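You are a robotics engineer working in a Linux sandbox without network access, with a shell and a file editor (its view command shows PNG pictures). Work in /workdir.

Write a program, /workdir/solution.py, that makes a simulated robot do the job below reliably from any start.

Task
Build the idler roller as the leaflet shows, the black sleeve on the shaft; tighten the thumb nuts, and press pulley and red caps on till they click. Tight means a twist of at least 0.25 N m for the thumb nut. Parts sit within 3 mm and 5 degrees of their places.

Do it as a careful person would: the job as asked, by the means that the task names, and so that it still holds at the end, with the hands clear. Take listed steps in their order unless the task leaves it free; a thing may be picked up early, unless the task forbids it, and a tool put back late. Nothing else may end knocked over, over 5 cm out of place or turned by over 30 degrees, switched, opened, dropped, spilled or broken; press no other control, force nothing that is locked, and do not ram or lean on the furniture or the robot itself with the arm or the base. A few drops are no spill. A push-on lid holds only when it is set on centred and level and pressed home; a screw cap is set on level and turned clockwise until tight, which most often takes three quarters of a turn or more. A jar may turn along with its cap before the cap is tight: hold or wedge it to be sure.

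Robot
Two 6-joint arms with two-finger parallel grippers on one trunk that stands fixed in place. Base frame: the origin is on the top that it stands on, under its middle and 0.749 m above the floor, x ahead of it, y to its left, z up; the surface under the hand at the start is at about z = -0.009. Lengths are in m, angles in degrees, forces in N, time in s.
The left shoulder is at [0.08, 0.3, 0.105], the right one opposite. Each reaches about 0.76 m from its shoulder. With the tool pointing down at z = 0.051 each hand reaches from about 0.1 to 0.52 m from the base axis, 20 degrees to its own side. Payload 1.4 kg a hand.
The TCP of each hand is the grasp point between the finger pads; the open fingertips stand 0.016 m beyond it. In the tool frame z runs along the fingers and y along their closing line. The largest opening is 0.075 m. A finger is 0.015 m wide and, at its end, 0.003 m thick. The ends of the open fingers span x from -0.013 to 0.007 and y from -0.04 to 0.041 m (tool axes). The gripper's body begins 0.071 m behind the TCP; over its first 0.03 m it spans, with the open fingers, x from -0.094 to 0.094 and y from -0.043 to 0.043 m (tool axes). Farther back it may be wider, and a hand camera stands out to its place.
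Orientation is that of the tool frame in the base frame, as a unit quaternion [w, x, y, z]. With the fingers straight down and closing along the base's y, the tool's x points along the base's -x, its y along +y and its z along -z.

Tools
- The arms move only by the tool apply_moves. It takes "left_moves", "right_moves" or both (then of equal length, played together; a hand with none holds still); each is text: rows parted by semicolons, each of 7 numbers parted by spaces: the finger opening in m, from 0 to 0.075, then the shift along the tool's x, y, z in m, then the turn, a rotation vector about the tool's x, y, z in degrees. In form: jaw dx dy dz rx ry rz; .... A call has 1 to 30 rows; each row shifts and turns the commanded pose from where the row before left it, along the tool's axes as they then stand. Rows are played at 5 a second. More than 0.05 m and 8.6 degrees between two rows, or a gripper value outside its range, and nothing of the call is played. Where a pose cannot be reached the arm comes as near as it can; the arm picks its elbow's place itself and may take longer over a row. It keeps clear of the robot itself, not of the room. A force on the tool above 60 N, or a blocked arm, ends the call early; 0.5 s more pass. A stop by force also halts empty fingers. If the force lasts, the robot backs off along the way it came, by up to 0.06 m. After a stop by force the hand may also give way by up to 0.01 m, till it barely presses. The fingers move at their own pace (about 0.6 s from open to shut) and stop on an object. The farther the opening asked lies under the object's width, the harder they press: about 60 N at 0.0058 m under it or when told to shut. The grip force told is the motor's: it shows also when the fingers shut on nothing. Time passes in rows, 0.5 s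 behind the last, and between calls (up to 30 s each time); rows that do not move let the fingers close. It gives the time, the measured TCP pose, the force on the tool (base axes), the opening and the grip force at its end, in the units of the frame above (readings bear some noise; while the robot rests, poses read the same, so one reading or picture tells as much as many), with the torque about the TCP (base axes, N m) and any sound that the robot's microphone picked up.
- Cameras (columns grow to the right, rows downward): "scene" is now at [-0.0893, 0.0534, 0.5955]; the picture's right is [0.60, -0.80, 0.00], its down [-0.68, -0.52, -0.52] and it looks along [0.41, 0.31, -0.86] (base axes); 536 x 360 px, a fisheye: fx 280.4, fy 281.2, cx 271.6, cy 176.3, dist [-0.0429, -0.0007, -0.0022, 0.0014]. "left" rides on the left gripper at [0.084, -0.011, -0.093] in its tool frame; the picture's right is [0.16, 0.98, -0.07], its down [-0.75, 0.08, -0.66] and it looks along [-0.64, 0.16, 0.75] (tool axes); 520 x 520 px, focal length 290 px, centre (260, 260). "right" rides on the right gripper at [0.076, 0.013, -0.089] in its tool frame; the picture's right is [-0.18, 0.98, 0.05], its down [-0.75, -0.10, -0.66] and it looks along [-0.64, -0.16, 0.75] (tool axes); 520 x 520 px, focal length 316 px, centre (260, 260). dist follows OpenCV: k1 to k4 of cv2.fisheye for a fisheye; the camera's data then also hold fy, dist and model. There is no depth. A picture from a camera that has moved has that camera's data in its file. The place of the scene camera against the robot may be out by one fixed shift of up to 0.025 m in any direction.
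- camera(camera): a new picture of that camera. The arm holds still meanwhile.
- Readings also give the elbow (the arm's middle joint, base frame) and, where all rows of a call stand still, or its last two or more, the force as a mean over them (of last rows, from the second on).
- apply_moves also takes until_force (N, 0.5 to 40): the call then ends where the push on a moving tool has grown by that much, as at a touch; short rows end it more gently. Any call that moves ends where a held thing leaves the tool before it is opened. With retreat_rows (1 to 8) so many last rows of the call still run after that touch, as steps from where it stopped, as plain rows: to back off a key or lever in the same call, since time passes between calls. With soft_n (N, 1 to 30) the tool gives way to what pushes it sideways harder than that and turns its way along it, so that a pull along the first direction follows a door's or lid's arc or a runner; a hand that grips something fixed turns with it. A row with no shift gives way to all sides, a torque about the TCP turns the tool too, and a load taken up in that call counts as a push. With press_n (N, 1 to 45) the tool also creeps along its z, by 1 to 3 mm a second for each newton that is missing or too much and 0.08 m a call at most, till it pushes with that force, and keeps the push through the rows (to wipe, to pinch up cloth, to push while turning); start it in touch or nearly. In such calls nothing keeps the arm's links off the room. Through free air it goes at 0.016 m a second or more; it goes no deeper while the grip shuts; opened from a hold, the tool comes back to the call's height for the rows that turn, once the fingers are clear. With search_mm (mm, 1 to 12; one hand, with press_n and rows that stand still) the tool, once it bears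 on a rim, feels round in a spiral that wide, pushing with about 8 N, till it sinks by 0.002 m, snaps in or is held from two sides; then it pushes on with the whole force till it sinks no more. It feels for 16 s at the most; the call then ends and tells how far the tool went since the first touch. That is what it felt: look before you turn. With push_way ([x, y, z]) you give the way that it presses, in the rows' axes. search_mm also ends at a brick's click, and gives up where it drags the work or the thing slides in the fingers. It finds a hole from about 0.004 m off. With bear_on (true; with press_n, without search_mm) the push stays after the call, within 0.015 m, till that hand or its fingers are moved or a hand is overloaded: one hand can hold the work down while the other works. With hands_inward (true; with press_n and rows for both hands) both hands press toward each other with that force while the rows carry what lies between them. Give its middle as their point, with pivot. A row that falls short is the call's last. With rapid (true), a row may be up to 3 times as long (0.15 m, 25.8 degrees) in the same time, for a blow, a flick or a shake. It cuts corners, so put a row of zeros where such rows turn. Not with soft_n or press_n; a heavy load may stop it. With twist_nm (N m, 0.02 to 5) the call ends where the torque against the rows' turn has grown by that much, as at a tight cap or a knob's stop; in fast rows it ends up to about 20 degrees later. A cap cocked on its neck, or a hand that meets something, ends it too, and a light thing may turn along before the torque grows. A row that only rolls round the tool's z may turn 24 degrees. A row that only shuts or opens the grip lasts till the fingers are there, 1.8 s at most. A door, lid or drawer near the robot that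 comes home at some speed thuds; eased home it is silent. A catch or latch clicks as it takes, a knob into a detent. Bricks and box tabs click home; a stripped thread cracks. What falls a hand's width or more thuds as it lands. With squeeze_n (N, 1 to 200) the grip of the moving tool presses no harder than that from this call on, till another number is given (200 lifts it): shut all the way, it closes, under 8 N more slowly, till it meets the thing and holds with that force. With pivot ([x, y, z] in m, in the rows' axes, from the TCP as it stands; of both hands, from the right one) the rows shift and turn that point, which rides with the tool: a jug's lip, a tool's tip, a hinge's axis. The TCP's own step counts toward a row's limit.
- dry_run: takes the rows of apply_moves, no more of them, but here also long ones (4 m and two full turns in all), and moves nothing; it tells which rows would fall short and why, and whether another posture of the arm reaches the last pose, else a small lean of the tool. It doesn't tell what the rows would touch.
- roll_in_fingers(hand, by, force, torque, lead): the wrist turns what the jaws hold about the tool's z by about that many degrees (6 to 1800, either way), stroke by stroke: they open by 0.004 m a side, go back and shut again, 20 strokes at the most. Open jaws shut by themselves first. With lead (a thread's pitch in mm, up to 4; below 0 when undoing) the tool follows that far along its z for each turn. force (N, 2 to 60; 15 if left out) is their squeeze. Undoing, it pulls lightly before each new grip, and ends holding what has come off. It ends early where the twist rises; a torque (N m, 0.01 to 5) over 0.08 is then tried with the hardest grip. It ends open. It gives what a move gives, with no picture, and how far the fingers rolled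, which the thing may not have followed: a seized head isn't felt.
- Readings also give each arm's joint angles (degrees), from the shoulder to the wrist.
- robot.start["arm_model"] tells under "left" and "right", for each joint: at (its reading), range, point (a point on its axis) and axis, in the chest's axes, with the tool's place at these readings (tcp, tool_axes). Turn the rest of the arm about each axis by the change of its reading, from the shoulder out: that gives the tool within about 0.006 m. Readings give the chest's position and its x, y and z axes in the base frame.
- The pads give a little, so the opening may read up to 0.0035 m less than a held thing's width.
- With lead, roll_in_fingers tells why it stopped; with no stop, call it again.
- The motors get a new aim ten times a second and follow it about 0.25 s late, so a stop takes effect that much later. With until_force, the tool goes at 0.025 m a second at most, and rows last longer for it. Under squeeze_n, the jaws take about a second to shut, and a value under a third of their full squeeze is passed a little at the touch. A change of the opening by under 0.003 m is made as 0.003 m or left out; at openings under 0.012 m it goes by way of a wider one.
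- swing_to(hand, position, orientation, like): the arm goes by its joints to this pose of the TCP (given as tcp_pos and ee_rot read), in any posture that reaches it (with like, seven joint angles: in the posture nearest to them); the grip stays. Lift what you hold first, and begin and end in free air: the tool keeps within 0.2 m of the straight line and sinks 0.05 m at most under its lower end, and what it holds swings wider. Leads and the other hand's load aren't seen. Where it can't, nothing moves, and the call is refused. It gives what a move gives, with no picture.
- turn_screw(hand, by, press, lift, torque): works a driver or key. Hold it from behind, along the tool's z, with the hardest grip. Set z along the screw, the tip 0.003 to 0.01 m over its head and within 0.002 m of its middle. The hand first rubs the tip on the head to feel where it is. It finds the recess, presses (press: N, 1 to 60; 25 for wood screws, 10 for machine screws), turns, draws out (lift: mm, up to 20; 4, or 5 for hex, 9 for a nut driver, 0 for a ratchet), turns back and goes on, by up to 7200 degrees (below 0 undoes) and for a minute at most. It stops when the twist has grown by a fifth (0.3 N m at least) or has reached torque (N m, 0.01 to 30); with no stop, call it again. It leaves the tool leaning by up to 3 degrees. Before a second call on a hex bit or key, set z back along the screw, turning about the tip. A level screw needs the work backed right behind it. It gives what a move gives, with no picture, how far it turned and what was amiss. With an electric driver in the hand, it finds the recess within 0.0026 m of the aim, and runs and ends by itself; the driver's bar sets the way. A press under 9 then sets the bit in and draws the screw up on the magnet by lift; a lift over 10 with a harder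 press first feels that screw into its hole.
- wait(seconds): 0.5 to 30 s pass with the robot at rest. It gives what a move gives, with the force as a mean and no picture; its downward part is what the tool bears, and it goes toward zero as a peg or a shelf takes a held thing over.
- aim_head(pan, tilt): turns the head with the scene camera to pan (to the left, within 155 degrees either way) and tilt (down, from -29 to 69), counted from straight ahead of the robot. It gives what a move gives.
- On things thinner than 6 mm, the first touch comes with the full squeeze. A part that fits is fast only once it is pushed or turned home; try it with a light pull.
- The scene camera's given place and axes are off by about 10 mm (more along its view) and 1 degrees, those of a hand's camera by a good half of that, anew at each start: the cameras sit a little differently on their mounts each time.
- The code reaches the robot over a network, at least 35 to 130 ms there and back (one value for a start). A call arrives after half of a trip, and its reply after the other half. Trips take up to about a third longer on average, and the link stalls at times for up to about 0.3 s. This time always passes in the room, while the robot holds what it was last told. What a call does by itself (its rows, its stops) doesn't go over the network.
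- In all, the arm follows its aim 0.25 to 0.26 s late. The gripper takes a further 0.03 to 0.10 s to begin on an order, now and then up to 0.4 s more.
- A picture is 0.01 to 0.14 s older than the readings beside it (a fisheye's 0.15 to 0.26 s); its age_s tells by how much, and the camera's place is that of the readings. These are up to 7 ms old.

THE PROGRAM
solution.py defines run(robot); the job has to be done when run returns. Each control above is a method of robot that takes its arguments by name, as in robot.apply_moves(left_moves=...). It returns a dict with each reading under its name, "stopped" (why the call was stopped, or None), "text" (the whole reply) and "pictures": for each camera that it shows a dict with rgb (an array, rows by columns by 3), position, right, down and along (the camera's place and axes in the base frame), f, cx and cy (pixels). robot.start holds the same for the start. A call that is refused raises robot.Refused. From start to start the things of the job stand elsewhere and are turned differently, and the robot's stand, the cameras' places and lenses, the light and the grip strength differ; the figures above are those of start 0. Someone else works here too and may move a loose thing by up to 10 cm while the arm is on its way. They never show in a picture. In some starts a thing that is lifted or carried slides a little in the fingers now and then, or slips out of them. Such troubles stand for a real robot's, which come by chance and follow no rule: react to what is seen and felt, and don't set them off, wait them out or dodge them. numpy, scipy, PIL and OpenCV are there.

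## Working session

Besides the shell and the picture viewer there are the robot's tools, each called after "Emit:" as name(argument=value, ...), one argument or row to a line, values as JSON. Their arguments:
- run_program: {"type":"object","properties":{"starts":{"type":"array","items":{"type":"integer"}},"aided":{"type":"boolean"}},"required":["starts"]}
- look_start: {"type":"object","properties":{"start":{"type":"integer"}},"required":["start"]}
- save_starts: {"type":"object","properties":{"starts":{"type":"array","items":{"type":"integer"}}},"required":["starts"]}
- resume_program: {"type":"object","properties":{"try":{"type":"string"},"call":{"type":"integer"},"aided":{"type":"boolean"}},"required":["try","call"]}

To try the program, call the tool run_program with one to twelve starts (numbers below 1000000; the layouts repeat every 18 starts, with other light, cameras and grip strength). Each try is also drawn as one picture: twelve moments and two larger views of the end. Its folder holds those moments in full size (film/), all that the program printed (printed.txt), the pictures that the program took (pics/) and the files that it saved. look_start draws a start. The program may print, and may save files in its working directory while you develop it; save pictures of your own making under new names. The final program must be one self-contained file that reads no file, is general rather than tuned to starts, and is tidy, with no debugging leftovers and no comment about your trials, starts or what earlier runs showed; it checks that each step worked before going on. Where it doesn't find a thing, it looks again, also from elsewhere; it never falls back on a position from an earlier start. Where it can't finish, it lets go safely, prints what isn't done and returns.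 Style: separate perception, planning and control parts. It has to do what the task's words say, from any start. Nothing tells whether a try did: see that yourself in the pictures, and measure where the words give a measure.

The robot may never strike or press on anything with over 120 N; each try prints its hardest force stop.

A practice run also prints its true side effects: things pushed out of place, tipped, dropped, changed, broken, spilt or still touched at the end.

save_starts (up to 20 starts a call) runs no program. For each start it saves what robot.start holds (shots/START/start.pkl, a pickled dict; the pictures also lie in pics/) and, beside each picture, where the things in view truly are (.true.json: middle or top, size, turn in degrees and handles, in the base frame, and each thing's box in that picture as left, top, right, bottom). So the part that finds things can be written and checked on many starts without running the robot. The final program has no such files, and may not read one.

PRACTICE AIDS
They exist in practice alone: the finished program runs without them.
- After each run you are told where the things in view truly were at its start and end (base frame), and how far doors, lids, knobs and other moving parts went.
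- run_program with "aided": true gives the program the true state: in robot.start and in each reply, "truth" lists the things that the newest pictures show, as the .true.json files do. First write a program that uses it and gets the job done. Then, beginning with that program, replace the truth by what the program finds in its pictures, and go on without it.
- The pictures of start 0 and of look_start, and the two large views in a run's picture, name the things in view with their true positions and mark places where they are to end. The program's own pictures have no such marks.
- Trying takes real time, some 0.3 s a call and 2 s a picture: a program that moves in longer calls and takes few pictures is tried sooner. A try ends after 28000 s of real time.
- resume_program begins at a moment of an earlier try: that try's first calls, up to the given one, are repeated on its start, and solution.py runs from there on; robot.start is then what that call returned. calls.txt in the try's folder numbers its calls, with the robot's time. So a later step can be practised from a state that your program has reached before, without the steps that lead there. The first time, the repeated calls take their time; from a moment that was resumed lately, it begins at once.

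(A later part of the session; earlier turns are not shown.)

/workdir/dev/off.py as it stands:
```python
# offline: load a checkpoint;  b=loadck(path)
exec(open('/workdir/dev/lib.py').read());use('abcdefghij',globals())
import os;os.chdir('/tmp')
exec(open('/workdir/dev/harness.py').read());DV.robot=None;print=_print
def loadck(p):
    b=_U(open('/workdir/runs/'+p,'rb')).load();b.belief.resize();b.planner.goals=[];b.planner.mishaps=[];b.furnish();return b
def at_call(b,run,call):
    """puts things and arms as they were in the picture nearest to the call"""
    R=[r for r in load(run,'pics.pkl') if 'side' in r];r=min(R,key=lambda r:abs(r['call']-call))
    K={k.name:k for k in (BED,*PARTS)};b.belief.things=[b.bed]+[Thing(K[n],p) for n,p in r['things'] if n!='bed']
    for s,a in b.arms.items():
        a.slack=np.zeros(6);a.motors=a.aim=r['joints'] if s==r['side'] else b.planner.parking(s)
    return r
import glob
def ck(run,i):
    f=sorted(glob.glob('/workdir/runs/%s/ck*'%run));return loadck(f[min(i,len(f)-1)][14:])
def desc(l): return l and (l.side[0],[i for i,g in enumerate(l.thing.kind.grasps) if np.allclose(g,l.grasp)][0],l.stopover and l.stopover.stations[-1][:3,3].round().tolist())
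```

```bash
cd /workdir && cat src/i_*.py
```

```text
# ======================================================================================
# The job: taking things, putting them down and pushing them
# ======================================================================================

FINGERTIPS = np.array([1, 0, TIP])
# By what shift and tilt a part may be seen off its place, before the later steps bring it home.
PLAY = {SHELL: (2.2, 5), SHAFT: (6, 7), SLEEVE: (3.5, 3), PULLEY: (9, 8), CAP: (2.2, 5), NUT: (6.5, 10), RED_CAP: (3, 12)}


def spiral(way, count=18):
    """Offsets that circle a way ever wider."""
    across = unit(np.cross(way, X if abs(way[2]) > 0.5 else Z))
    return [rot(way * 62 * k) @ across * (0.8 + 0.11 * k) for k in range(count)]


class Hands(Bench):
    """Takes things and brings them to a place on the bed, watching with the hand camera all the way."""

    def __init__(self, robot):
        super().__init__(robot)
        self.origins = {}   # kind -> the pose in which the last part of it lay

    def look(self, arm, *things):
        """Takes a picture; returns which of the things, held or not, are missed in it."""
        def seen(thing):
            if thing in arm.held:
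                return self.eyes.follow_held(picture, arm, thing)
            return self.eyes.follow(picture, arm, thing, leniency=DIM if thing.kind is NUT else LIKELY)

        picture = self.eyes.picture(arm)
        return [thing for thing in things if not seen(thing)]

    def see(self, arm, *things):
        """Takes a picture that has to show these things; looks a little farther for those that it misses."""
        missed = self.look(arm, *things)
        for thing in missed:
            self.belief.shake(thing, 6, 4 if thing is self.bed else 12)
        for thing in missed and self.look(arm, *missed):
            if thing is not self.bed and thing not in arm.held:
                self.forget(thing)
            raise Trouble(f"the {thing.kind.name} is not where it was")

    def measure(self, arm, thing, shift, tilt, picture=None, leniency=LIKELY):
        """Whether a built-in thing is seen; if so its place, doubtful by this much in its own axes, is corrected."""
        place, picture = thing.place, picture or self.eyes.picture(arm)
        self.belief.shake(self.bed, 1, 0.5)
        if not self.eyes.follow(picture, arm, self.bed):
            return False
        self.belief.tie(thing, place, spread(shift, tilt, thing.pose))
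        slides = int(np.broadcast_to(shift, 3)[2] * 1.5)
        starts = [thing.pose @ pose(Z * 1.5 * k) for k in range(-slides, slides + 1)]
        seen = self.eyes.follow(picture, arm, thing, *starts, leniency=leniency)
        self.belief.mount(thing, inv(self.bed.pose) @ thing.pose if seen else place)
        return bool(seen)

    def confirm(self, arm, thing, place, leniency=LIKELY):
        """Checks that a thing which was let go sits at its place; if not, it counts as loose again."""
        seen, (most_shift, most_tilt) = None, PLAY[thing.kind]
        if thing.kind is SHELL and place[2, 1] < 0:
            most_tilt *= 3      # the upper shell will roll it straight
        for yaw in (None, 30, -30):
            picture = None
            if yaw:
                picture, arm = self.picture_of(thing.middle, 190, yaw)
            self.belief.mount(thing, place)
            if arm and self.measure(arm, thing, 2, 6, picture, leniency):
                seen, (shift, tilt) = thing.place, gap(thing.place, place)
                if shift < most_shift and tilt < most_tilt:
                    return self.belief.mount(thing, place)
        self.belief.tie(thing, place if seen is None else seen, spread(1.5, 5))
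        if seen is None:
            self.forget(thing)
        raise Trouble(f"the {thing.kind.name} does not sit at its place")

    def grip(self, arm, thing, grasp, width):
        """Shuts the fingers; returns the thing's pose in the tool frame."""
        arm.set_jaws(0, squeeze_n=200)
        arm.load = thing.kind.weight
        if not -4.5 < arm.width - width < 2:
            self.forget(*{thing} & {*self.belief.loose()})
            raise Trouble(f"the fingers missed the {thing.kind.name}")
        return pose((inv(arm.tool) @ thing.pose @ grasp)[:3, 3] * [1, 0, 1]) @ inv(grasp)

    def take(self, arm, thing, grasp, width):
        """Picks the thing up with the tool at this pose in its frame, unless it lies otherwise than it seemed."""
        def above(height):
            return shifted(thing.pose @ grasp, Z * height)

        heights = apply(thing.pose, thing.kind.shape.points)[:, 2] - apply(above(0), FINGERTIPS)[2]
        clear, last_bit = heights.max() + 5, 2.0 * (heights.min() > -1)
        self.travel(arm, above(LOOK_HEIGHT), min(WIDE_OPEN, width + 30))
        self.belief.shake(thing, 2, 3)
        planned = thing.pose
        self.review(self.eyes.picture(arm), arm, thing)
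        if max(gap(thing.pose, planned)) > 15:
            return False
        self.see(arm, thing)
        arm.opening = width + GAP_TO_TAKE
        arm.glide(above(clear))
        self.see(arm, thing)
        arm.settle(above(clear), (3, 2, 4, 3, 3, 3))
        arm.glide(above(last_bit))
        self.see(arm, thing)
        for height in (last_bit, last_bit + 2, last_bit + 4):
            if height > last_bit:
                self.link.relax(arm)
                arm.sink(-3)
            goal = arm.raised(above(0), height)
            if arm.settle(goal, (1.3, 1.5, 1.3, 2, 2, 2), tries=3):
                break
        if gap(arm.tool, goal)[0] > 4:
            raise Trouble(f"the fingers do not get round the {thing.kind.name}")
        if height:
            arm.sink(arm.tool[2, 3] - above(-last_bit)[2, 3])
        arm.held[thing] = Fit(self.grip(arm, thing, grasp, width), spread((1, 0.4, 0.8), (1.5, 2, 1.5)))
        if not self.draw_off(arm, thing):
            self.origins[thing.kind] = thing.pose
        self.lift(arm, 25)
        self.see(arm, thing)
        return True

    def draw_off(self, arm, thing):
        """Whether a held part sat on the shaft's end; if so, it is drawn off."""
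        x, y, z = apply(inv(self.bed.pose), thing.middle) / self.belief.scale
        threaded = thing.kind in (SLEEVE, PULLEY) and x > 20 and abs(y) < 6 and z > AXIS_Z - 5
        if threaded:
            outward = thing.pose[:3, 2] * np.sign(thing.pose[:3, 2] @ self.bed.pose[:3, 0])
            arm.glide(shifted(arm.tool, outward * (SHAFT_HALF + 15 + thing.kind.shape.high[2] - x)), 4)
        return threaded

    def lift(self, arm, height):
        """Raises the hand straight up, or by the shoulder where that is out of reach. If it is held back, it lets go."""
        start, goal = arm.tool, shifted(arm.tool, Z * height)
        if joint_margin(self.belief.rough_joints(arm.side, goal)) > 0:
            arm.glide(goal)
        else:
            arm.sink(-height)
        if goal[2, 3] - arm.tool[2, 3] > 11:
            arm.glide(start)
            if arm.opening < arm.width - 3:
                self.release(arm)
            else:
                arm.set_jaws(arm.width - 4)
            raise Trouble(f"the {arm.side} hand is caught")

    def bring(self, arm, thing, errand):
        """Carries a held thing to an errand's first station; returns the turn of it that suits the hand best."""
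        grasp = inv(arm.held[thing].pose)
        _, spin = self.planner.reach(arm.side, thing, errand, grasp, arm.width, GAP_TO_LEAVE, reserve=0)
        if spin is None:
            raise Trouble(f"the {thing.kind.name} sits badly in the fingers")
        self.travel(arm, errand.stations[0] @ spin @ grasp)
        return spin

    def fetch(self, kind, places, sides=tuple(SIDES), wish=Errand.wish):
        """Gets a part into a hand that can hold it at all these places on the bed, and to the first of them.

        Returns the arm, the thing and the places, turned as the hand has the thing.
        """
        stopover_cost = STOPOVER_COST
        for _ in range(MOST_STOPOVERS + 4):
            if kind not in self.unseen or not self.belief.loose([kind]):
                self.search(kind)
            things = self.belief.loose([kind])
            if not things:
                raise Trouble(f"no {kind.name} is to be seen")
            errand = Errand([self.bed.pose @ place for place in places], sides, wish)
            in_the_way = [thing for thing in things if gap(thing.pose, errand.stations[-1])[0] < 30]
            leg = self.planner.first_leg(in_the_way or things, errand, stopover_cost)
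            if not leg:
                self.forget(*things)
                raise Trouble(f"no hand can bring a {kind.name} to its place")
            arm = self.arms[leg.side]
            if not self.take(arm, leg.thing, leg.grasp, leg.width):
                continue
            if not leg.stopover:
                return arm, leg.thing, places @ self.bring(arm, leg.thing, errand)
            self.set_down(arm, leg.thing, leg.stopover.stations[-1] @ self.bring(arm, leg.thing, leg.stopover), room=14)
            stopover_cost *= 3
        raise Trouble(f"the {kind.name} does not come to lie as needed")

    def set_down(self, arm, thing, frame, room):
        """Lays a held thing down from a little above this pose. The fingers open in two stages, so that it does not roll."""
        self.look(arm, thing)
        arm.glide(shifted(frame, Z * 4) @ inv(arm.held[thing].pose))
        arm.settle(shifted(frame, Z * 3), (2, 2, 2, 3, 3, 3), arm.held[thing].pose, tries=3)
        arm.sink((arm.tool @ arm.held[thing].pose)[2, 3] - frame[2, 3] + 3)
        self.release(arm, 4)
        self.release(arm, room)
        self.lay(thing)
        if abs(arm.tool[2, 1]) > 0.4:
            arm.glide(arm.tool @ pose(Z * -15))
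        self.lift(arm, LOOK_HEIGHT)
        with contextlib.suppress(Trouble):
            self.see(arm, thing)

    def release(self, arm, gap_wanted=GAP_TO_LEAVE):
        """Opens the fingers, though not so far that they wedge themselves between other things."""
        with contextlib.suppress(Trouble):
            self.link.relax(arm)
        for thing, grip in arm.held.items():
            self.belief.put(thing, arm.tool @ grip.pose)
            self.belief.constrain({**self.belief.hand_slopes(arm.side, arm.joints, thing.pose), thing: np.eye(6)},
                                  np.zeros(6), spread(2, 4))
        arm.held, gripped = {}, arm.width
        for _ in range(2):
            arm.set_jaws(gripped + gap_wanted + 1)
            if arm.width > arm.opening - 2:
                return
        arm.set_jaws(max(arm.width - 3, gripped + 3))

    def place_of(self, arm, carried):
        """Where on the bed a pose that the hand carries is."""
        return inv(self.bed.pose) @ arm.tool @ carried

    def align(self, arm, thing, place, tolerances, at=np.eye(4)):
        """Brings the held thing to a place on the bed, as closely as the camera confirms.

        The tolerances hold at a pose in the held thing's frame.
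        """
        for leeway in (1.2, 1.2, 1.2, 1.4, 1.6, 2, 2.5, 3, 4, 6):
            self.see(arm, self.bed, thing)
            goal, carried = self.bed.pose @ place @ at, arm.held[thing].pose @ at
            if norm(arm.misfit(goal, tolerances, carried)[0]) < leeway:
                return
            if not arm.settle(goal, tolerances, carried, tries=6) and leeway in (1.4, 2.5):
                arm.friction, arm.bias = np.zeros((2, 6))
                arm.renew_aim()
        raise Trouble(f"the {thing.kind.name} cannot be lined up")

    def hover(self, arm, thing, place, height, tolerances):
        """Lines the held thing up at the pose from which it sinks by this height to a place."""
        self.belief.shake(self.bed, 1, 0.5)
        self.see(arm, self.bed, thing)
        above = inv(self.bed.pose) @ arm.raised(self.bed.pose @ place, height)
        arm.glide(self.bed.pose @ shifted(above, Z * 2) @ inv(arm.held[thing].pose))
        self.align(arm, thing, above, tolerances)

    def lower(self, arm, carried, place, enough, offsets):
        """Whether a carried pose gets down to within enough of a place; where it lands short, it feels for the way in."""
        def offset():
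            return (self.place_of(arm, carried) - place)[:3, 3]

        arm.sink(offset()[2] + 2.5)
        return self.link.wriggle([Push(arm, carried, -Z)], 4, offsets, lambda: offset()[2] < enough) and norm(offset()[:2]) < 7

    def touch(self, arm, thing, point, way, force, opening, doubt, short=2, others=(), final=None):
        """Puts the fingertips a little short of a point of a built-in thing; returns their pose in the tool frame.

        The hand stands so that it can push the thing to a final place, with the other arm as it is or at others.
        """
        place, others = thing.place, [self.arms[OPPOSITE[arm.side]].joints, *others]
        self.belief.mount(thing, place if final is None else final)
        face, run_up = pose(apply(thing.pose, point), self.bed.pose[:3, :3]), gap(place, thing.place)[0]
        tool = self.planner.pushing(arm.side, face[:3, 3], way, force, opening, others, run_up)
        tips, face = None if tool is None else inv(tool) @ shifted(face, -way * GAP_TO_PUSH), inv(thing.pose) @ face
        self.belief.mount(thing, place)
        if tips is None:
            raise Trouble(f"the {arm.side} hand cannot get at the {thing.kind.name}")
        self.travel(arm, shifted(thing.pose @ face, Z * 5 - way * 24) @ inv(tips), opening, alone=False)
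        for distance in (short + 10, short + 2):
            self.measure(arm, thing, doubt, 0.05)
            arm.glide(shifted(thing.pose @ face, -way * distance) @ inv(tips))
        if not self.measure(arm, thing, np.minimum(doubt, 2), 0.05):
            raise Trouble(f"the {thing.kind.name} is not seen at its place")
        arm.settle(shifted(thing.pose @ face, -way * short), (1.3, 1.2, 1.2, 2, 2, 2), tips, tries=6)
        if gap(arm.tool @ tips, shifted(thing.pose @ face, -way * short))[0] > 5:
            raise Trouble(f"something is in the {arm.side} hand's way")
        return tips

    def free_hands(self):
        """Gets both hands clear of the work; what one still holds goes back to where it was taken."""
        for arm in self.arms.values():
            for thing, grip in arm.held.items():
                thing.pose = arm.tool @ grip.pose
            arm.set_jaws(arm.opening)
            if arm.held and arm.width < 3:
                self.forget(arm.held.popitem()[0])
            if not arm.held and arm.width > arm.opening + 3:
                self.release(arm)
            if arm.tool[2, 3] < self.belief.table + 100:
                self.lift(arm, self.belief.table + 110 - arm.tool[2, 3])
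        for arm in self.arms.values():
            for thing, grip in list(arm.held.items()):
                try:
                    self.travel(arm, shifted(self.origins[thing.kind], Z * 25) @ inv(grip.pose))
                finally:
                    self.set_down(arm, thing, self.origins[thing.kind], room=6)
```

```bash
cd /workdir && cat src/j_*.py
```

```text
# ======================================================================================
# The job: the steps of the leaflet
# ======================================================================================

ENDS = {"right": 1, "left": -1}
HOLLOW_UP, HOLLOW_DOWN = np.array([-Y, -Z, X]).T, np.array([Y, Z, X]).T
SHAFT_BACK, SHAFT_FORWARD, MOUTH_X = -20.0, 5.5, 77.0   # along the bed
SHELLS_END = PEDESTAL_X + SHELL_HALF
SHAFT_LIFT = 10.0                                       # degrees, for the sleeve to pass over the shell
NUT_TRAVEL, PITCH, NUT_OPENING = 8.5, 0.95, 38.0
TIGHT = 0.32                                            # N m, with a margin for the wrist's friction
RED_CAP_Z = 54.3
LIKE_THEIR_SEATS = (SHELL, SHAFT, CAP)                  # whose empty seats show many of their edges
ATTEMPTS = 10


class Job(Hands):
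    """Builds the roller step by step. A step that fails is begun again from how things are then."""

    def __init__(self, robot):
        super().__init__(robot)
        self.retrying, self.vain_presses = False, 0

    def steps(self):
        yield "finding the bed and the parts", self.prepare
        for name, end in ENDS.items():
            yield f"the {name} lower shell", functools.partial(self.lay_lower_shell, end)
        yield "the shaft", self.lay_shaft
        yield "the sleeve", self.slide_on_sleeve
        yield "the pulley", self.fit_pulley
        for name, end in ENDS.items():
            yield f"the {name} upper shell", functools.partial(self.lay_upper_shell, end)
        for name, end in ENDS.items():
            yield f"the {name} bearing cap", functools.partial(self.set_on_cap, end)
        for (name, end), (row, across) in itertools.product(ENDS.items(), (("far", 1), ("near", -1))):
            yield f"the {row} {name} thumb nut", functools.partial(self.screw_on_nut, end, across)
        for name, end in ENDS.items():
            yield f"the {name} red cap", functools.partial(self.fit_red_cap, end)

    def persist(self, name, step):
        """Whether a step gets done in a few attempts."""
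        for attempt in range(ATTEMPTS):
            self.retrying = attempt > 0
            try:
                if self.retrying:
                    self.free_hands()
                if self.retrying and step != self.prepare:
                    self.check_bed()
                step()
                self.planner.conclude(worked=True)
                return True
            except (Trouble, ValueError, LookupError) as trouble:
                print(f"Trouble with {name}: {trouble}.")
                self.planner.conclude(worked=False)
        return False

    def stand_clear(self):
        self.free_hands()
        for arm in self.arms.values():
            self.park(arm)

    def place(self, x, y, z, matrix=np.eye(3)):
        return pose(np.array([x, y, z]) * self.belief.scale, matrix)

    def on_axis(self, x, lift=0.0):
        """A place on the shaft's axis, with its right end lifted by some degrees."""
        place = self.place(x, 0, AXIS_Z - 0.3) @ ALONG_X
        return turned(place, Y * -lift, self.place(-SHELLS_END, 0, AXIS_Z)[:3, 3])

    def along(self, place):
        return place[0, 3] / self.belief.scale

    def sitting(self, kind, place):
        """The built-in thing of a kind at about this place, if there is one."""
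        return next((thing for thing in self.belief.all(kind) if thing.place is not None and gap(thing.place, place)[0] < 25), None)

    def leave(self, arm, thing, place):
        self.release(arm)
        self.lift(arm, 35)
        self.confirm(arm, thing, place)

    def found_at(self, kind, place):
        """The part that a failed attempt has left at this place after all, if there is one."""
        lost = Thing(kind, self.bed.pose @ place)
        thing = next((thing for thing in self.belief.all(kind) if norm(thing.middle - lost.middle) < 10), lost)
        if self.retrying and (thing is not lost or self.missing([kind])):
            with contextlib.suppress(Trouble):
                self.confirm(None, thing, place, DOUBTFUL if kind in LIKE_THEIR_SEATS else LIKELY)
                return thing
        return None

    def lay_lower_shell(self, end):
        seat = self.place(end * PEDESTAL_X, 0, AXIS_Z, HOLLOW_UP)
        if self.found_at(SHELL, seat):
            return
        arm, shell, (*_, seat) = self.fetch(SHELL, way_in(seat, Z * 30))
        self.hover(arm, shell, shifted(seat, Z * 7), 5, (1.3, 1.5, 0.6, 2, 2, 2))
        if not self.lower(arm, arm.held[shell].pose, seat, 2.5, self.to_and_fro()):
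            raise Trouble("the shell does not go into its seat")
        self.leave(arm, shell, seat)

    def to_and_fro(self):
        return [self.bed.pose[:3, 0] * offset for offset in (1, -1, 1.5, -1.5, 2, -2, 2.5, -2.5, 3, -3)]

    def lay_shaft(self):
        seat = self.on_axis(SHAFT_BACK)
        if self.found_at(SHAFT, seat):
            return
        for shaft in self.belief.loose([SHAFT]):
            self.inspect(shaft)
        arm, shaft, (*_, seat) = self.fetch(SHAFT, way_in(seat, Z * 45))
        self.hover(arm, shaft, shifted(seat, Z * 4), 8, (1, 1, 1.5, 1, 1, 10))
        arm.glide(self.bed.pose @ shifted(seat, Z * 2) @ inv(arm.held[shaft].pose), 5)
        if not self.lower(arm, arm.held[shaft].pose, seat, 3, []):
            raise Trouble("the shaft does not go down into the shells")
        self.leave(arm, shaft, seat)

    def camera_outward(self, tools):
        """Rates hand poses by whether the camera looks over the held part at the bed."""
        return np.where(tools[:, :3, 0] @ self.bed.pose[:3, 0] > 0, 0, np.inf)

    def behind_head(self, shaft, force, others=()):
        """Puts the left fingertips behind the shaft's head; returns their pose in the tool frame."""
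        return self.touch(self.arms["left"], shaft, Z * -SHAFT_HALF * self.belief.scale, self.bed.pose[:3, 0], force,
                          opening=0, doubt=(0.1, 0.1, 7), short=8, others=others, final=self.on_axis(SHAFT_FORWARD))

    def advance_shaft(self, shaft, tips):
        """Pushes the shaft forward with the left fingertips."""
        left = self.arms["left"]
        start, goal = self.along(self.place_of(left, tips)), SHAFT_FORWARD - SHAFT_HALF
        for x in np.linspace(start, goal, 2 + int(abs(goal - start) / 7))[1:]:
            left.settle(self.bed.pose @ self.place(x, 0, AXIS_Z), (1, 2, 2, 4, 4, 4), tips, tries=3)
        self.belief.mount(shaft, self.on_axis(SHAFT_FORWARD))

    def thread(self, kind, half, later, wish):
        """Holds a part's bore before the end of the shaft, and pushes the shaft into it from behind.

        Returns the part, its pose in the right tool, the later places and the left fingertips' pose in their tool.
        """
        left, right, shaft = self.arms["left"], self.arms["right"], self.belief.all(SHAFT)[0]
        outside = self.on_axis(SHAFT_FORWARD + SHAFT_HALF + half + 5)
        places = [shifted(self.on_axis(MOUTH_X + half), Z * 45), shifted(outside, Z * 35), outside, self.on_axis(MOUTH_X + half)]
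        _, thing, (_, over, outside, ready, *later) = self.fetch(kind, places + later, ("right",), wish)
        mouth = pose(Z * -half * self.belief.scale * np.sign(ready[0, 2]))
        self.belief.mount(shaft, self.on_axis(self.along(shaft.place)))
        for place in (over, shifted(outside, Z * 3)):
            self.see(right, self.bed, thing)
            right.glide(self.bed.pose @ place @ inv(right.held[thing].pose))
        room = X * (SHAFT_FORWARD - SHAFT_BACK)     # which the left hand gives before the right one comes near
        others = [self.belief.joints("right", self.bed.pose @ shifted(place, room) @ inv(right.held[thing].pose)) for place in later]
        tips = self.behind_head(shaft, LIGHT_PUSH, others)
        jutting = max(0, self.along(shaft.place) + SHAFT_HALF + 5 - MOUTH_X)
        right.glide(self.bed.pose @ shifted(ready, X * (jutting + 2)) @ inv(right.held[thing].pose), 5)
        self.align(right, thing, shifted(ready, X * jutting), (0.6, 0.6, 1.5, 2, 2, 8), mouth)
        self.advance_shaft(shaft, tips)
        carried, way = right.held[thing].pose, self.bed.pose[:3, 0]
        for short in np.arange(0, jutting - 2, 6)[::-1]:
            if not right.settle(self.bed.pose @ shifted(ready, X * short) @ mouth, (1, 1, 2.5, 3, 3, 10), carried @ mouth, tries=3):
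                break

        def entered():
            return self.along(self.place_of(left, tips)) + 2 * SHAFT_HALF - self.along(self.place_of(right, carried @ mouth)) > 6

        pushes = [Push(right, carried @ mouth, -way), Push(left, tips, way)]
        if not self.link.wriggle(pushes, 4, spiral(way), entered):
            self.link.relax(left, right)
            right.glide(shifted(right.tool, way * 15), 4)
            raise Trouble(f"the {kind.name} does not go onto the shaft")
        self.link.relax(left, right)
        right.held = {}
        self.belief.mount(thing, self.place_of(right, carried))
        return thing, carried, later, tips

    def slide_on_sleeve(self):
        """Threads the sleeve on, lifts the shaft's end by it and slides it over the right shell to the middle."""
        left, right = self.arms["left"], self.arms["right"]
        start = MOUTH_X + SLEEVE_HALF - 2
        later = [self.on_axis(start, SHAFT_LIFT), self.on_axis(PEDESTAL_X, SHAFT_LIFT), self.on_axis(0, SHAFT_LIFT), self.on_axis(0)]

        def wish(tools):
            return self.camera_outward(tools) + 40 * (tools[:, :3, 2] @ self.bed.pose[:3, 0] + 0.35)**2

        if self.found_at(SLEEVE, later[-1]):
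            return
        sleeve, carried, (*_, seat), tips = self.thread(SLEEVE, SLEEVE_HALF, later, wish)
        spin = inv(self.on_axis(0)) @ seat

        def go(x, lift):
            tool = self.bed.pose @ self.on_axis(x, lift) @ spin @ inv(carried)
            right.nudge(self.belief.joints("right", tool) - right.joints, free=lift == SHAFT_LIFT)

        right.set_jaws(0, squeeze_n=8)
        go(start, 0)
        right.load = SLEEVE.weight + SHAFT.weight / 2
        for lift in np.linspace(0, SHAFT_LIFT, 5)[1:]:
            go(start, lift)
        for x in np.linspace(start, 22, 11)[1:]:
            go(x, SHAFT_LIFT)
        left.glide(shifted(left.tool, self.bed.pose[:3, 0] * (SHAFT_BACK + 3 - SHAFT_FORWARD)))
        for x, lift in ((14, SHAFT_LIFT), (6, SHAFT_LIFT), (-1, SHAFT_LIFT), (-1, 6), (-1, 3.5)):
            go(x, lift)
        right.load = 0
        self.lower(right, carried, seat, 3, self.to_and_fro())
        self.belief.mount(self.belief.all(SHAFT)[0], self.on_axis(SHAFT_BACK))
        left.glide(shifted(left.tool, Z * 10 - self.bed.pose[:3, 0] * 15))
        self.leave(right, sleeve, seat)

    def fit_pulley(self):
        """Sets the pulley on and presses it home. If that is twice in vain, it is the wrong way round."""
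        seat = self.on_axis(MOUTH_X + PULLEY_HALF)
        backward = any(thing.pose[:3, 2] @ self.bed.pose[:3, 0] < 0 for thing in self.belief.all(PULLEY))
        pulley = (not backward and self.found_at(PULLEY, seat)) or self.set_on_pulley(seat)
        self.vain_presses += self.press_pulley(pulley) > 0.85 * HARDEST_PUSH
        if self.vain_presses == 2 and not self.link.clicked:
            self.vain_presses = 0
            self.belief.tie(pulley, PULLEY.reversed(pulley.place), spread(1, 2))
        self.expect_click(pulley)
        self.belief.mount(pulley, self.on_axis(SHAFT_HALF))

    def set_on_pulley(self, seat):
        left, right = self.arms["left"], self.arms["right"]
        self.link.clicked = False
        pulley, carried, (seat,), tips = self.thread(PULLEY, PULLEY_HALF, [seat], self.camera_outward)
        way, short = self.bed.pose[:3, 0], self.place_of(right, carried)[0, 3] - seat[0, 3]
        self.link.ramp({right: Push(right, carried, -way).aim(6, shift=-way * short), left: Push(left, tips, way).aim(6)}, rows=8)
        self.link.relax(left, right)
        self.leave(right, pulley, seat)
        return pulley

    def press_pulley(self, pulley):
        """Presses the pulley on with the right fingertips, against the left ones behind the shaft's head; returns the force."""
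        left, right, shaft, way = self.arms["left"], self.arms["right"], self.belief.all(SHAFT)[0], self.bed.pose[:3, 0]
        self.belief.mount(pulley, self.on_axis(self.along(pulley.place)))
        left_tips = self.behind_head(shaft, HARDEST_PUSH)
        self.advance_shaft(shaft, left_tips)
        right_tips = self.touch(right, pulley, (0, 2, PULLEY_HALF * self.belief.scale), -way, HARDEST_PUSH,
                                opening=20, doubt=(0.1, 0.1, 4))
        force = 0 if self.link.clicked else self.link.press(25, Push(right, right_tips, -way), Push(left, left_tips, way))
        right.glide(shifted(right.tool, way * 15 + Z * 10))
        left.glide(shifted(left.tool, -way * 15 + Z * 10))
        for arm in (left, right):
            self.lift(arm, 40)
        return force

    def expect_click(self, thing):
        if not self.link.clicked:
            raise Trouble(f"the {thing.kind.name} did not click")
        self.link.clicked = False

    def lay_upper_shell(self, end):
        def crosswise(tools):
            return np.where(abs(tools[:, :3, 1] @ self.bed.pose[:3, 0]) < 0.5, 0, np.inf)

        seat = self.place(end * PEDESTAL_X, 0, AXIS_Z, HOLLOW_DOWN)
        if self.found_at(SHELL, seat):
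            return
        arm, shell, (*_, seat) = self.fetch(SHELL, way_in(seat, Z * 35), wish=crosswise)
        for offset in (0.8, 2.2, -0.4, -1.6):
            self.hover(arm, shell, shifted(seat, X * offset + Z * 5), 5, (1, 1.5, 0.5, 1.5, 2, 2))
            if self.lower(arm, arm.held[shell].pose, shifted(seat, Z), 1.5, []):
                break
            arm.sink(-7)
        else:
            raise Trouble("the shell does not go down on the shaft")
        arm.settle(self.bed.pose @ shifted(seat, Z * 1.5), (2, 2, 0.7, 3, 3, 4), arm.held[shell].pose, tries=3)
        self.leave(arm, shell, seat)

    def set_on_cap(self, end):
        def by_an_ear(tools):
            return np.where(abs((inv(self.bed.pose) @ tools @ pose(FINGERTIPS))[:, 1, 3]) > STUD_Y / 2, 0, np.inf)

        seat = self.place(end * PEDESTAL_X, 0, AXIS_Z)
        studs = (STUD_TOP - AXIS_Z) * self.belief.scale
        if self.found_at(CAP, seat):
            return
        arm, cap, (*_, seat) = self.fetch(CAP, way_in(seat, Z * 45), wish=by_an_ear)
        self.hover(arm, cap, shifted(seat, Z * (studs - 1)), 5, (0.5, 0.5, 2.5, 2, 2, 0.8))
        carried = arm.held[cap].pose
        if not self.lower(arm, carried, shifted(seat, Z * (studs - 6)), 3, spiral(Z)):
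            raise Trouble("the cap does not go onto the studs")
        arm.glide(self.bed.pose @ shifted(seat, Z * 5) @ inv(carried), 4)
        if not self.lower(arm, carried, seat, 2, self.to_and_fro()):
            raise Trouble("the cap does not go down on the shell")
        self.leave(arm, cap, seat)

    def best_stroke(self, seat, nut):
        """The arm, the grasp and the row of turns that suit a nut at this seat: a long stroke, and upright."""
        frames, options = way_in(self.bed.pose @ seat, Z * 15), []
        for tilt, arm in itertools.product((0, 10, -10, 20, -20, 30, -30), self.nearest_arms(frames[0][:3, 3])):
            grasp = NUT.grasps[TILTS.index(tilt)]
            turns = self.planner.stroke(arm.side, frames, grasp, NUT_OPENING, [nut])
            options.append((min(len(turns), 26) * (1 - abs(tilt) / 100 - 0.2 * bool(tilt)), arm, grasp, turns))
        return max(options, key=lambda option: option[0])[1:]

    def screw_on_nut(self, end, across):
        """Sets a nut on its stud and turns it down, stroke by stroke, till it is tight."""
        def as_for_turning(tools):
            return np.where(tools[:, 2, :3] @ grasp[2, :3] > 0.992, 0, np.inf)

        seat = self.place(end * PEDESTAL_X, across * STUD_Y, AXIS_Z + EAR)
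        start = shifted(seat, Z * NUT_TRAVEL * self.belief.scale)
        nut, carried = self.found_at(NUT, (seat + start) / 2), None
        arm, grasp, turns = self.best_stroke(seat, nut)
        if len(turns) < 4:
            raise Trouble("no hand can turn a nut there")
        if nut:
            self.travel(arm, self.bed.pose @ shifted(start, Z * 25) @ turns[len(turns) // 2] @ grasp, NUT_OPENING)
            self.measure(arm, nut, (0.2, 0.2, 3), 0.3)
            arm.glide(self.bed.pose @ start @ turns[len(turns) // 2] @ grasp)
        else:
            _, nut, (*_, start) = self.fetch(NUT, way_in(start, Z * 25), (arm.side,), as_for_turning)
            self.hover(arm, nut, shifted(start, Z * 4), 4, (0.5, 0.5, 2, 1.5, 1.5, 30))
            if not self.lower(arm, arm.held[nut].pose, start, 1.5, spiral(Z)):
                raise Trouble("the nut does not go onto its stud")
            carried = arm.held.pop(nut).pose
            self.belief.mount(nut, start)

        def spun(some_turns, rise, hold):
            frame = self.bed.pose @ shifted(seat, Z * (nut.place[2, 3] - seat[2, 3] + rise))
            return [self.belief.joints(arm.side, frame @ each @ hold) for each in some_turns]

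        def reached():
            return int(np.argmin([gap(arm.tool, self.bed.pose @ seat @ each @ grasp)[1] for each in turns]))

        stiff = 0
        for _ in range(int(np.ceil((NUT_TRAVEL + 4) / PITCH * 45 / (len(turns) - 1)))):
            if carried is not None:
                near_seat = stiff > 0 or nut.place[2, 3] - seat[2, 3] < 2
                twist = self.twist(arm, spun(turns[reached():], -2, inv(carried)), near_seat)
                stiff = 0 if twist < TIGHT / 2 else stiff + (twist > TIGHT)
                self.link.relax(arm)
                arm.set_jaws(NUT_OPENING)
            if stiff >= 2:
                break
            if stiff:
                arm.renew_aim()
            way_back = spun(turns[reached()::-1], 9, grasp)
            arm.follow(way_back)
            if gap(arm.tool, self.belief.tool(arm.side, way_back[-1]))[0] > 10:
                raise Trouble(f"something is in the {arm.side} hand's way")
            self.belief.mount(nut, shifted(seat, Z * (nut.place[2, 3] - seat[2, 3])) @ turns[0])
            if not (self.measure(arm, nut, (0.2, 0.2, 1), 0.3) or self.measure(arm, nut, (0.4, 0.4, 3), 1, leniency=EXPECTED)):
                raise Trouble("the nut is not seen on its stud")
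            arm.settle(nut.pose @ grasp, (1.2, 1.5, 1.5, 2, 2, 10))
            carried = self.grip(arm, nut, grasp, NUT.widths[0])
        arm.set_jaws(NUT_OPENING)
        self.lift(arm, 30)
        if nut.place[2, 3] - seat[2, 3] > 2:
            raise Trouble("the nut does not run down to the cap")
        if stiff < 2:
            raise Trouble("the nut does not get tight")
        self.belief.mount(nut, seat)

    def twist(self, arm, path, near_seat):
        """Turns the hand along a path, or till the nut is tight; returns the greatest twist felt.

        Near the seat it does so a little at a time, and bears down so that the bed stays put.
        """
        aims, rows = np.array(arm.aims_along(path)) + arm.lead_for(-Z * 10 * near_seat), 3 if near_seat else 15
        greatest = 0
        for first in range(0, len(path), rows):
            arm.play(aims[first:first + rows], path[first:first + rows], rest=0)
            greatest = max(greatest, arm.moment[2])
            if greatest > TIGHT:
                break
        return greatest

    def fit_red_cap(self, end):
        seat = self.place(end * PEDESTAL_X, 0, RED_CAP_Z)
        red_cap = self.found_at(RED_CAP, shifted(seat, Z)) or self.set_on_red_cap(seat)
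        if not self.link.clicked:
            self.press_red_cap(red_cap)
        self.expect_click(red_cap)

    def set_on_red_cap(self, seat):
        cap = self.sitting(CAP, seat)
        arm, red_cap, (*_, seat) = self.fetch(RED_CAP, way_in(seat, Z * 30))
        self.link.clicked = False
        self.measure(arm, cap, (0.5, 0.5, 0.1), (0.1, 0.1, 1))
        seat = shifted(seat, (cap.place[:3, 3] - seat[:3, 3]) * [1, 1, 0])
        self.hover(arm, red_cap, shifted(seat, Z * 5.5), 4, (0.5, 0.5, 2, 2, 2, 30))
        if not self.lower(arm, arm.held[red_cap].pose, seat, 2.5, spiral(Z)):
            raise Trouble("the red cap does not go onto its nipple")
        if not self.link.clicked:
            self.link.press(15, Push(arm, arm.held[red_cap].pose, -Z))
        self.leave(arm, red_cap, shifted(seat, Z))
        return red_cap

    def press_red_cap(self, red_cap):
        arm = self.nearest_arms(red_cap.middle)[0]
        self.park(self.arms[OPPOSITE[arm.side]])
        tips = self.touch(arm, red_cap, Z * RED_HEIGHT * self.belief.scale, -Z, HARDEST_PUSH, opening=6, doubt=0.5)
        self.link.press(20, Push(arm, tips, -Z))
        self.lift(arm, 30)


def run(robot):
    job = Job(robot)
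    to_do = list(job.steps())
    while to_do and job.persist(*to_do[0]):
        to_do.pop(0)
    job.persist("standing clear", job.stand_clear)
    print("Not done: " + ", ".join(name for name, _ in to_do) + "." if to_do else "The idler roller is built.")
```

```bash
cd /workdir && cat dev/harness.py dev/opts.py; cat dev/tw2.py; cat build.py
```

```text
# ---- development harness ----
import pickle,time,traceback,base64,zlib,os
np.set_printoptions(precision=2,suppress=True,linewidth=200)
NAMES={'bearing shell':SHELL,'idler shaft':SHAFT,'roller sleeve':SLEEVE,'belt pulley':PULLEY,'bearing cap':CAP,'thumb nut':NUT,'nipple cap':RED_CAP,'bearing bed':BED}
class DV: calls=0;clock=0;truth=[];pics=[];f=None;n=0;bench=None;t0=time.process_time();last=None
def log(*a):
    if DV.f is None: DV.f=open('log.txt','w')
    print('%4d %6.1f'%(DV.calls,DV.clock),*[round(float(x),2) if isinstance(x,(float,np.floating)) else x for x in a],file=DV.f,flush=True)
class Proxy:
    def __init__(s,r): s.r=r;s.start=r.start;s.Refused=r.Refused
    def __getattr__(s,n):
        def f(**k):
            DV.calls+=1
            try: r=getattr(s.r,n)(**k)
            except s.Refused as e: log('REFUSED',n,str(e)[:300]);raise
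            DV.clock=r.get('clock',DV.clock)
            if n=='camera': DV.truth=r.get('truth') or [];DV.n+=1
            else: DV.last=r
            x=[l for l in r['text'].split('\n') if l.strip() and 'joints allow' not in l and not l.startswith(('left_','right_','clock','chest','head pan','stops so far'))] if n!='camera' or 'heard' in r['text'] else []
            if x or r.get('stopped'): log('  >>',n,{a:b for a,b in k.items() if 'moves' not in a and a not in('position','orientation')},' | '.join(x)[:600])
            return r
        return f
def truth_of(thing):
    c=[t for t in DV.truth if NAMES.get(t['name']) is thing.kind]
    if c:
        t=min(c,key=lambda t:norm(np.array(t['centre'])*1000-thing.middle))
        if norm(np.array(t['centre'])*1000-thing.middle)<60: return t
def wrap(cls,name,after=None,before=None):
    f=getattr(cls,name)
    def g(*a,**k):
        if before: before(*a,**k)
        r=f(*a,**k)
        if after: after(r,*a,**k)
        return r
    setattr(cls,name,g)
def rec(picture):
    if not hasattr(picture,'rec'):
        picture.rec=dict(n=DV.n,call=DV.calls,focal=picture.focal,centre=picture.centre+.5,white=picture.white,fits=[],truth=DV.truth,jpg=cv2.imencode('.jpg',picture.rgb,[1,96,cv2.IMWRITE_JPEG_SAMPLING_FACTOR,cv2.IMWRITE_JPEG_SAMPLING_FACTOR_444])[1].tobytes() if picture.size[0]!=520 else None);DV.pics.append(picture.rec)
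    return picture.rec
def _pic(p,s,arm): rec(p).update(side=arm.side,camera=p.camera,tool=arm.tool,width=arm.width,joints=arm.joints,scale=s.belief.scale,table=s.belief.table,things=[(t.kind.name,t.pose) for t in s.belief.things])
wrap(Eyes,'picture',_pic)
_refine=refine
def refine(*a,**k):
    DV.fit=_refine(*a,**k);return DV.fit
def _match(r,s,picture,thing,doubt,*a,**k):
    f=r or DV.fit;d=difference(f.pose,thing.pose)
    rec(picture)['fits'].append(dict(kind=thing.kind.name,prior=inv(picture.camera)@thing.pose,pose=inv(picture.camera)@f.pose,camera=picture.camera,doubt=doubt,ok=bool(r),support=f.support))
    log('    p%d'%DV.n,thing.kind.name,'ok' if r else 'NOT SEEN','s%.2f v%.2f'%(f.support,f.shown),d.round(1),'m%.0f'%(d@np.linalg.solve(doubt,d)))
wrap(Eyes,'match',_match)
def _settle(r,s,goal,tol,carried=np.eye(4),**k): log('   settle',r,DV.calls-DV.c0,(s.misfit(goal,tol,carried)[0]*tol).round(1))
wrap(Arm,'settle',_settle,lambda *a,**k:setattr(DV,'c0',DV.calls))
wrap(Bench,'calibrate_camera',lambda r,s,arm:log('mount',arm.side,r,s.eyes.mounts[arm.side][:3,3],s.eyes.whites[arm.side]))
def state(b):
    B=b.belief;log('scale',B.scale*100,'table',B.table)
    for s in SIDES: log(s,B.values[s,'offsets'],difference(B.values[s,'base'],pose(arm_base(s))),difference(B.values[s,'hand'],np.eye(4)))
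    for t in B.things: log('  ',t.kind.name,t.middle.round(1),t.pose[:3,2],t.pose[2,1],t.place is not None)
class _P(pickle.Pickler):
    def persistent_id(s,o):
        if isinstance(o,Proxy): return 'robot'
        if isinstance(o,Kind): return 'k'+o.name
        if isinstance(o,type) and globals().get(o.__name__) is o and o.__name__!='Rotation': return 'c'+o.__name__
        if isinstance(o,Outline): return 'none'
class _U(pickle.Unpickler):
    def persistent_load(s,i): return DV.robot if i=='robot' else None if i=='none' else globals()[i[1:]] if i[0]=='c' else [k for k in NAMES.values() if k.name==i[1:]][0]
def checkpoint(b,name):
    f=b.planner.furniture;b.planner.furniture=[];_P(open('ck%04d.pkl'%DV.calls,'wb')).dump(b);b.planner.furniture=f;log('== CHECKPOINT',name,'cpu',time.process_time()-DV.t0)
def restore(robot):
    import io
    b=_U(io.BytesIO(zlib.decompress(base64.b64decode(CK)))).load();b.belief.resize();b.planner.goals=[];b.planner.mishaps=[];b.furnish();DV.calls=CK_CALL;return b
def bedrel(t):
    u=[x for x in DV.truth if x['name']=='bearing bed']
    if u: DV.bedt=u[0]
    u=getattr(DV,'bedt',None)
    if u: return (rot(Z*-(u['yaw']%180-180))@(np.array(t['centre'])-[*u['centre'][:2],u['foot_top_z'][0]])*1000).round(1)
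def tr(b,thing):
    t=truth_of(thing)
    if t: log('  TRUTH',thing.kind.name,bedrel(t),t['yaw'],t['tilt'],'belief',apply(inv(b.bed.pose),thing.middle).round(1))
def onbed():
    return ' '.join('%s%s/%s'%(t['name'].split()[-1][:3],bedrel(t),t['tilt']) for t in DV.truth if t['name'] in NAMES and t['name']!='bearing bed' and bedrel(t) is not None and abs(bedrel(t)[0])<110 and abs(bedrel(t)[1])<50)
class Stop(Exception): pass
_print=print
def print(*a,**k):
    if 'file' in k: return _print(*a,**k)
    log('PRINT',*a)
    if 'Trouble' in a[0]: log('   at',' < '.join('%s:%d'%(f.name,f.lineno) for f in traceback.extract_tb(__import__('sys').exc_info()[2])[::-1] if f.name!='g'))
_persist=Job.persist
def persist(b,name,step):
    names=[n for n,_ in b.steps()];i=names.index(name) if name in names else 99
    if i<getattr(b,'dev_done',0): return True
    if i>=globals().get('STOP',999): raise Stop
    log('== STEP',i,name);r=_persist(b,name,step);log('== RESULT',i,r,onbed(),'bed',getattr(DV,'bedt',{}).get('centre'),getattr(DV,'bedt',{}).get('yaw'))
    if i==0: state(b)
    if r and i<99: b.dev_done=i+1;checkpoint(b,name)
    if not r and globals().get('QUIT'): raise Stop
    return r
Job.persist=persist
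_run=run;_Job=Job
def run(robot):
    global Job
    DV.robot=robot=Proxy(robot);b=None
    try:
        b=DV.bench=restore(robot) if 'CK' in globals() else Job(robot)
        def once(robot):
            global Job
            Job=_Job;return b
        if 'main' in globals(): main(b)
        Job=once;_run(robot)
    except Stop: pass
    except Exception: log('CRASH',traceback.format_exc()[-1500:]);_print(traceback.format_exc()[-80:])
    log('END cpu',time.process_time()-DV.t0);pickle.dump(DV.pics,open('pics.pkl','wb'));pickle.dump(DV.moves,open('moves.pkl','wb'))
def _n0(s,step,**k): DV.nj=s.joints;DV.na=s.aim-s.motors
def verbose(): wrap(Arm,'nudge',lambda r,s,step,**k:log('      nudge',step.round(2),'got',(s.joints-DV.nj).round(2),'lead',DV.na.round(1),(s.aim-s.motors).round(1)),_n0)
def forces(): return [np.round(DV.last[s+'_force']) for s in SIDES]
wrap(Planner,'first_leg',lambda r,s,*a:r and log(' LEG' if len(a)<4 else ' LOWLEG',r.thing.kind.name,r.thing.middle.round(),r.side,[i for i,g in enumerate(r.thing.kind.grasps) if np.allclose(g,r.grasp)],r.stopover and r.stopover.stations[-1][:3,3].round()))
wrap(Hands,'grip',lambda r,s,arm,thing,grasp,width:log('  grip',arm.width,width,difference(r,inv(grasp)).round(1)))
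wrap(Hands,'align',lambda r,s,arm,thing,*a:tr(s,thing))
wrap(Hands,'measure',lambda r,s,arm,thing,*a,**k:(log('  measure',r,thing.kind.name,thing.place[:3,3].round(1)),tr(s,thing)))
wrap(Hands,'lower',lambda r,s,arm,carried,place,*a:log('  lower',r,difference(s.place_of(arm,carried),place).round(1)))
wrap(Link,'ramp',lambda r,s,aims,**k:log('    ramp',*[(a.side[0],apply(inv(a.belief.bed.pose)@a.tool,FINGERTIPS).round(1).tolist()) for a in aims],*forces()))
wrap(Eyes,'better_pose',lambda r,s,p,t,f:r is not None and log(' BETTER',t.kind.name,f and f.support,difference(r,t.pose).round()))
def _h0(s,p,arm,t): DV.hp=arm.held[t].pose
wrap(Eyes,'follow_held',lambda r,s,p,arm,t:r and max(gap(arm.held[t].pose,DV.hp))>5 and log(' HELD',t.kind.name,r.support,difference(arm.held[t].pose,DV.hp).round()),_h0)
DV.moves=[]
_call=Link.call
def call(s,name,paths,**k):
    try: _call(s,name,paths,**k)
    finally:
        for a in paths: DV.moves.append(dict(call=DV.calls,name=name,side=a.side,aim=a.aim,motors=a.motors,joints=a.joints,tool=a.tool,bed=a.belief.bed.pose,width=a.width,force=DV.last[a.side+'_force'],moment=a.moment,text=DV.last['text'][:0]+('J' if 'joints allow' in DV.last['text'] else ''),rows=k.get(a.side+'_moves','').count(';')+1))
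Link.call=call
def _ra(s):
    DV.ra=s.aim-s.motors
wrap(Arm,'renew_aim',lambda r,s:abs(DV.ra-(s.aim-s.motors)).max()>1 and log(' AIM',s.side,DV.ra.round(1),(s.aim-s.motors).round(1)),_ra)
wrap(Job,'twist',lambda r,s,arm,path,w:log('  twist',r,len(path),w,arm.moment,arm.width))
QUIT=1
wrap(Bench,'inspect',lambda r,s,t:log(' INSPECT',t.kind.name,t.middle.round(),t.pose[:3,2],t.support,t in s.belief.things))
wrap(Job,'found_at',lambda r,s,k,p:s.retrying and log(' FOUND_AT',k.name,bool(r)))
wrap(Eyes,'pushed_bed',lambda r,s,p,u:r and log(' PUSHED_BED',u,r.support,difference(r.pose,s.belief.bed.pose).round()))
wrap(Link,'press',lambda r,s,*a:log(' PRESS',r,s.clicked,a[1].gone.round(1)))
# tw2.py RUNPREFIX [n]: last strokes of each nut: moments, nut's true turn / hand's turn, bed's turn
exec(open('/workdir/dev/off.py').read())
import re
N=int(sys.argv[2]) if len(sys.argv)>2 else 3
for d in sorted(glob.glob('/workdir/runs/'+sys.argv[1]+'*')):
    run=d[14:];L=open(d+'/log.txt',errors='ignore').read().split('\n');M={m['call']:m for m in load(run,'moves.pkl')};R=load(run,'pics.pkl');stops=set();S=[]
    def yaw(c,way,tool,name):
        for r in (R if way>0 else R[::-1]):
            if (r['call']-c)*way>0:
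                t=[t for t in r['truth'] if t['name']==name and (name!='thumb nut' or norm(np.array(t['centre'][:2])*1000-tool[:2,3])<38)]
                if t: return t[0]['yaw']
        return 0
    for l in L:
        if not l[:4].strip().isdigit(): continue
        c=int(l[:4])
        if 'torque grew' in l: stops.add(c)
        if ' grip ' in l or ' lower ' in l: c0=c
        if '  twist ' in l: S.append((c0,c))
        if 'RESULT' in l and S:
            o=run[9:]+' %d'%len(S)
            for a,c in S[-N:]:
                T=M[c]['tool'];db=(yaw(a,-1,T,'bearing bed')-yaw(c,1,T,'bearing bed')+90)%180-90
                o+=' | '+' '.join('%d%s'%(100*M[k]['moment'][2],'*'*(k in stops)) for k in range(a+1,c+1) if k in M)+' (%d/%d%s)'%((yaw(a,-1,T,'thumb nut')-yaw(c,1,T,'thumb nut')-db+20)%360-20,abs(M[c]['joints'][5]-M[a]['joints'][5]),' b%d'%db if abs(db)>1 else '')
            print(o);S=[]
import sys,glob,base64,zlib,re
# usage: build.py [dev suffix files | checkpoint.pkl | code ...]
s=''.join(open(f).read() for f in sorted(glob.glob('/workdir/src/?_*.py')))
for f in sys.argv[1:]:
    if f.endswith('.pkl'): s+='\nCK=%r\nCK_CALL=%d\n'%(base64.b64encode(zlib.compress(open(f,'rb').read())),int(re.findall(r'ck(\d+)',f)[0]))
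    else: s+='\n\n'+(open(f).read() if f.endswith('.py') else f+'\n')
s=s.rstrip('\n')+'\n'
compile(s,'solution.py','exec');open('/workdir/solution.py','w').write(s);print(len(s.split('\n')),'lines',len(s),'bytes')
```

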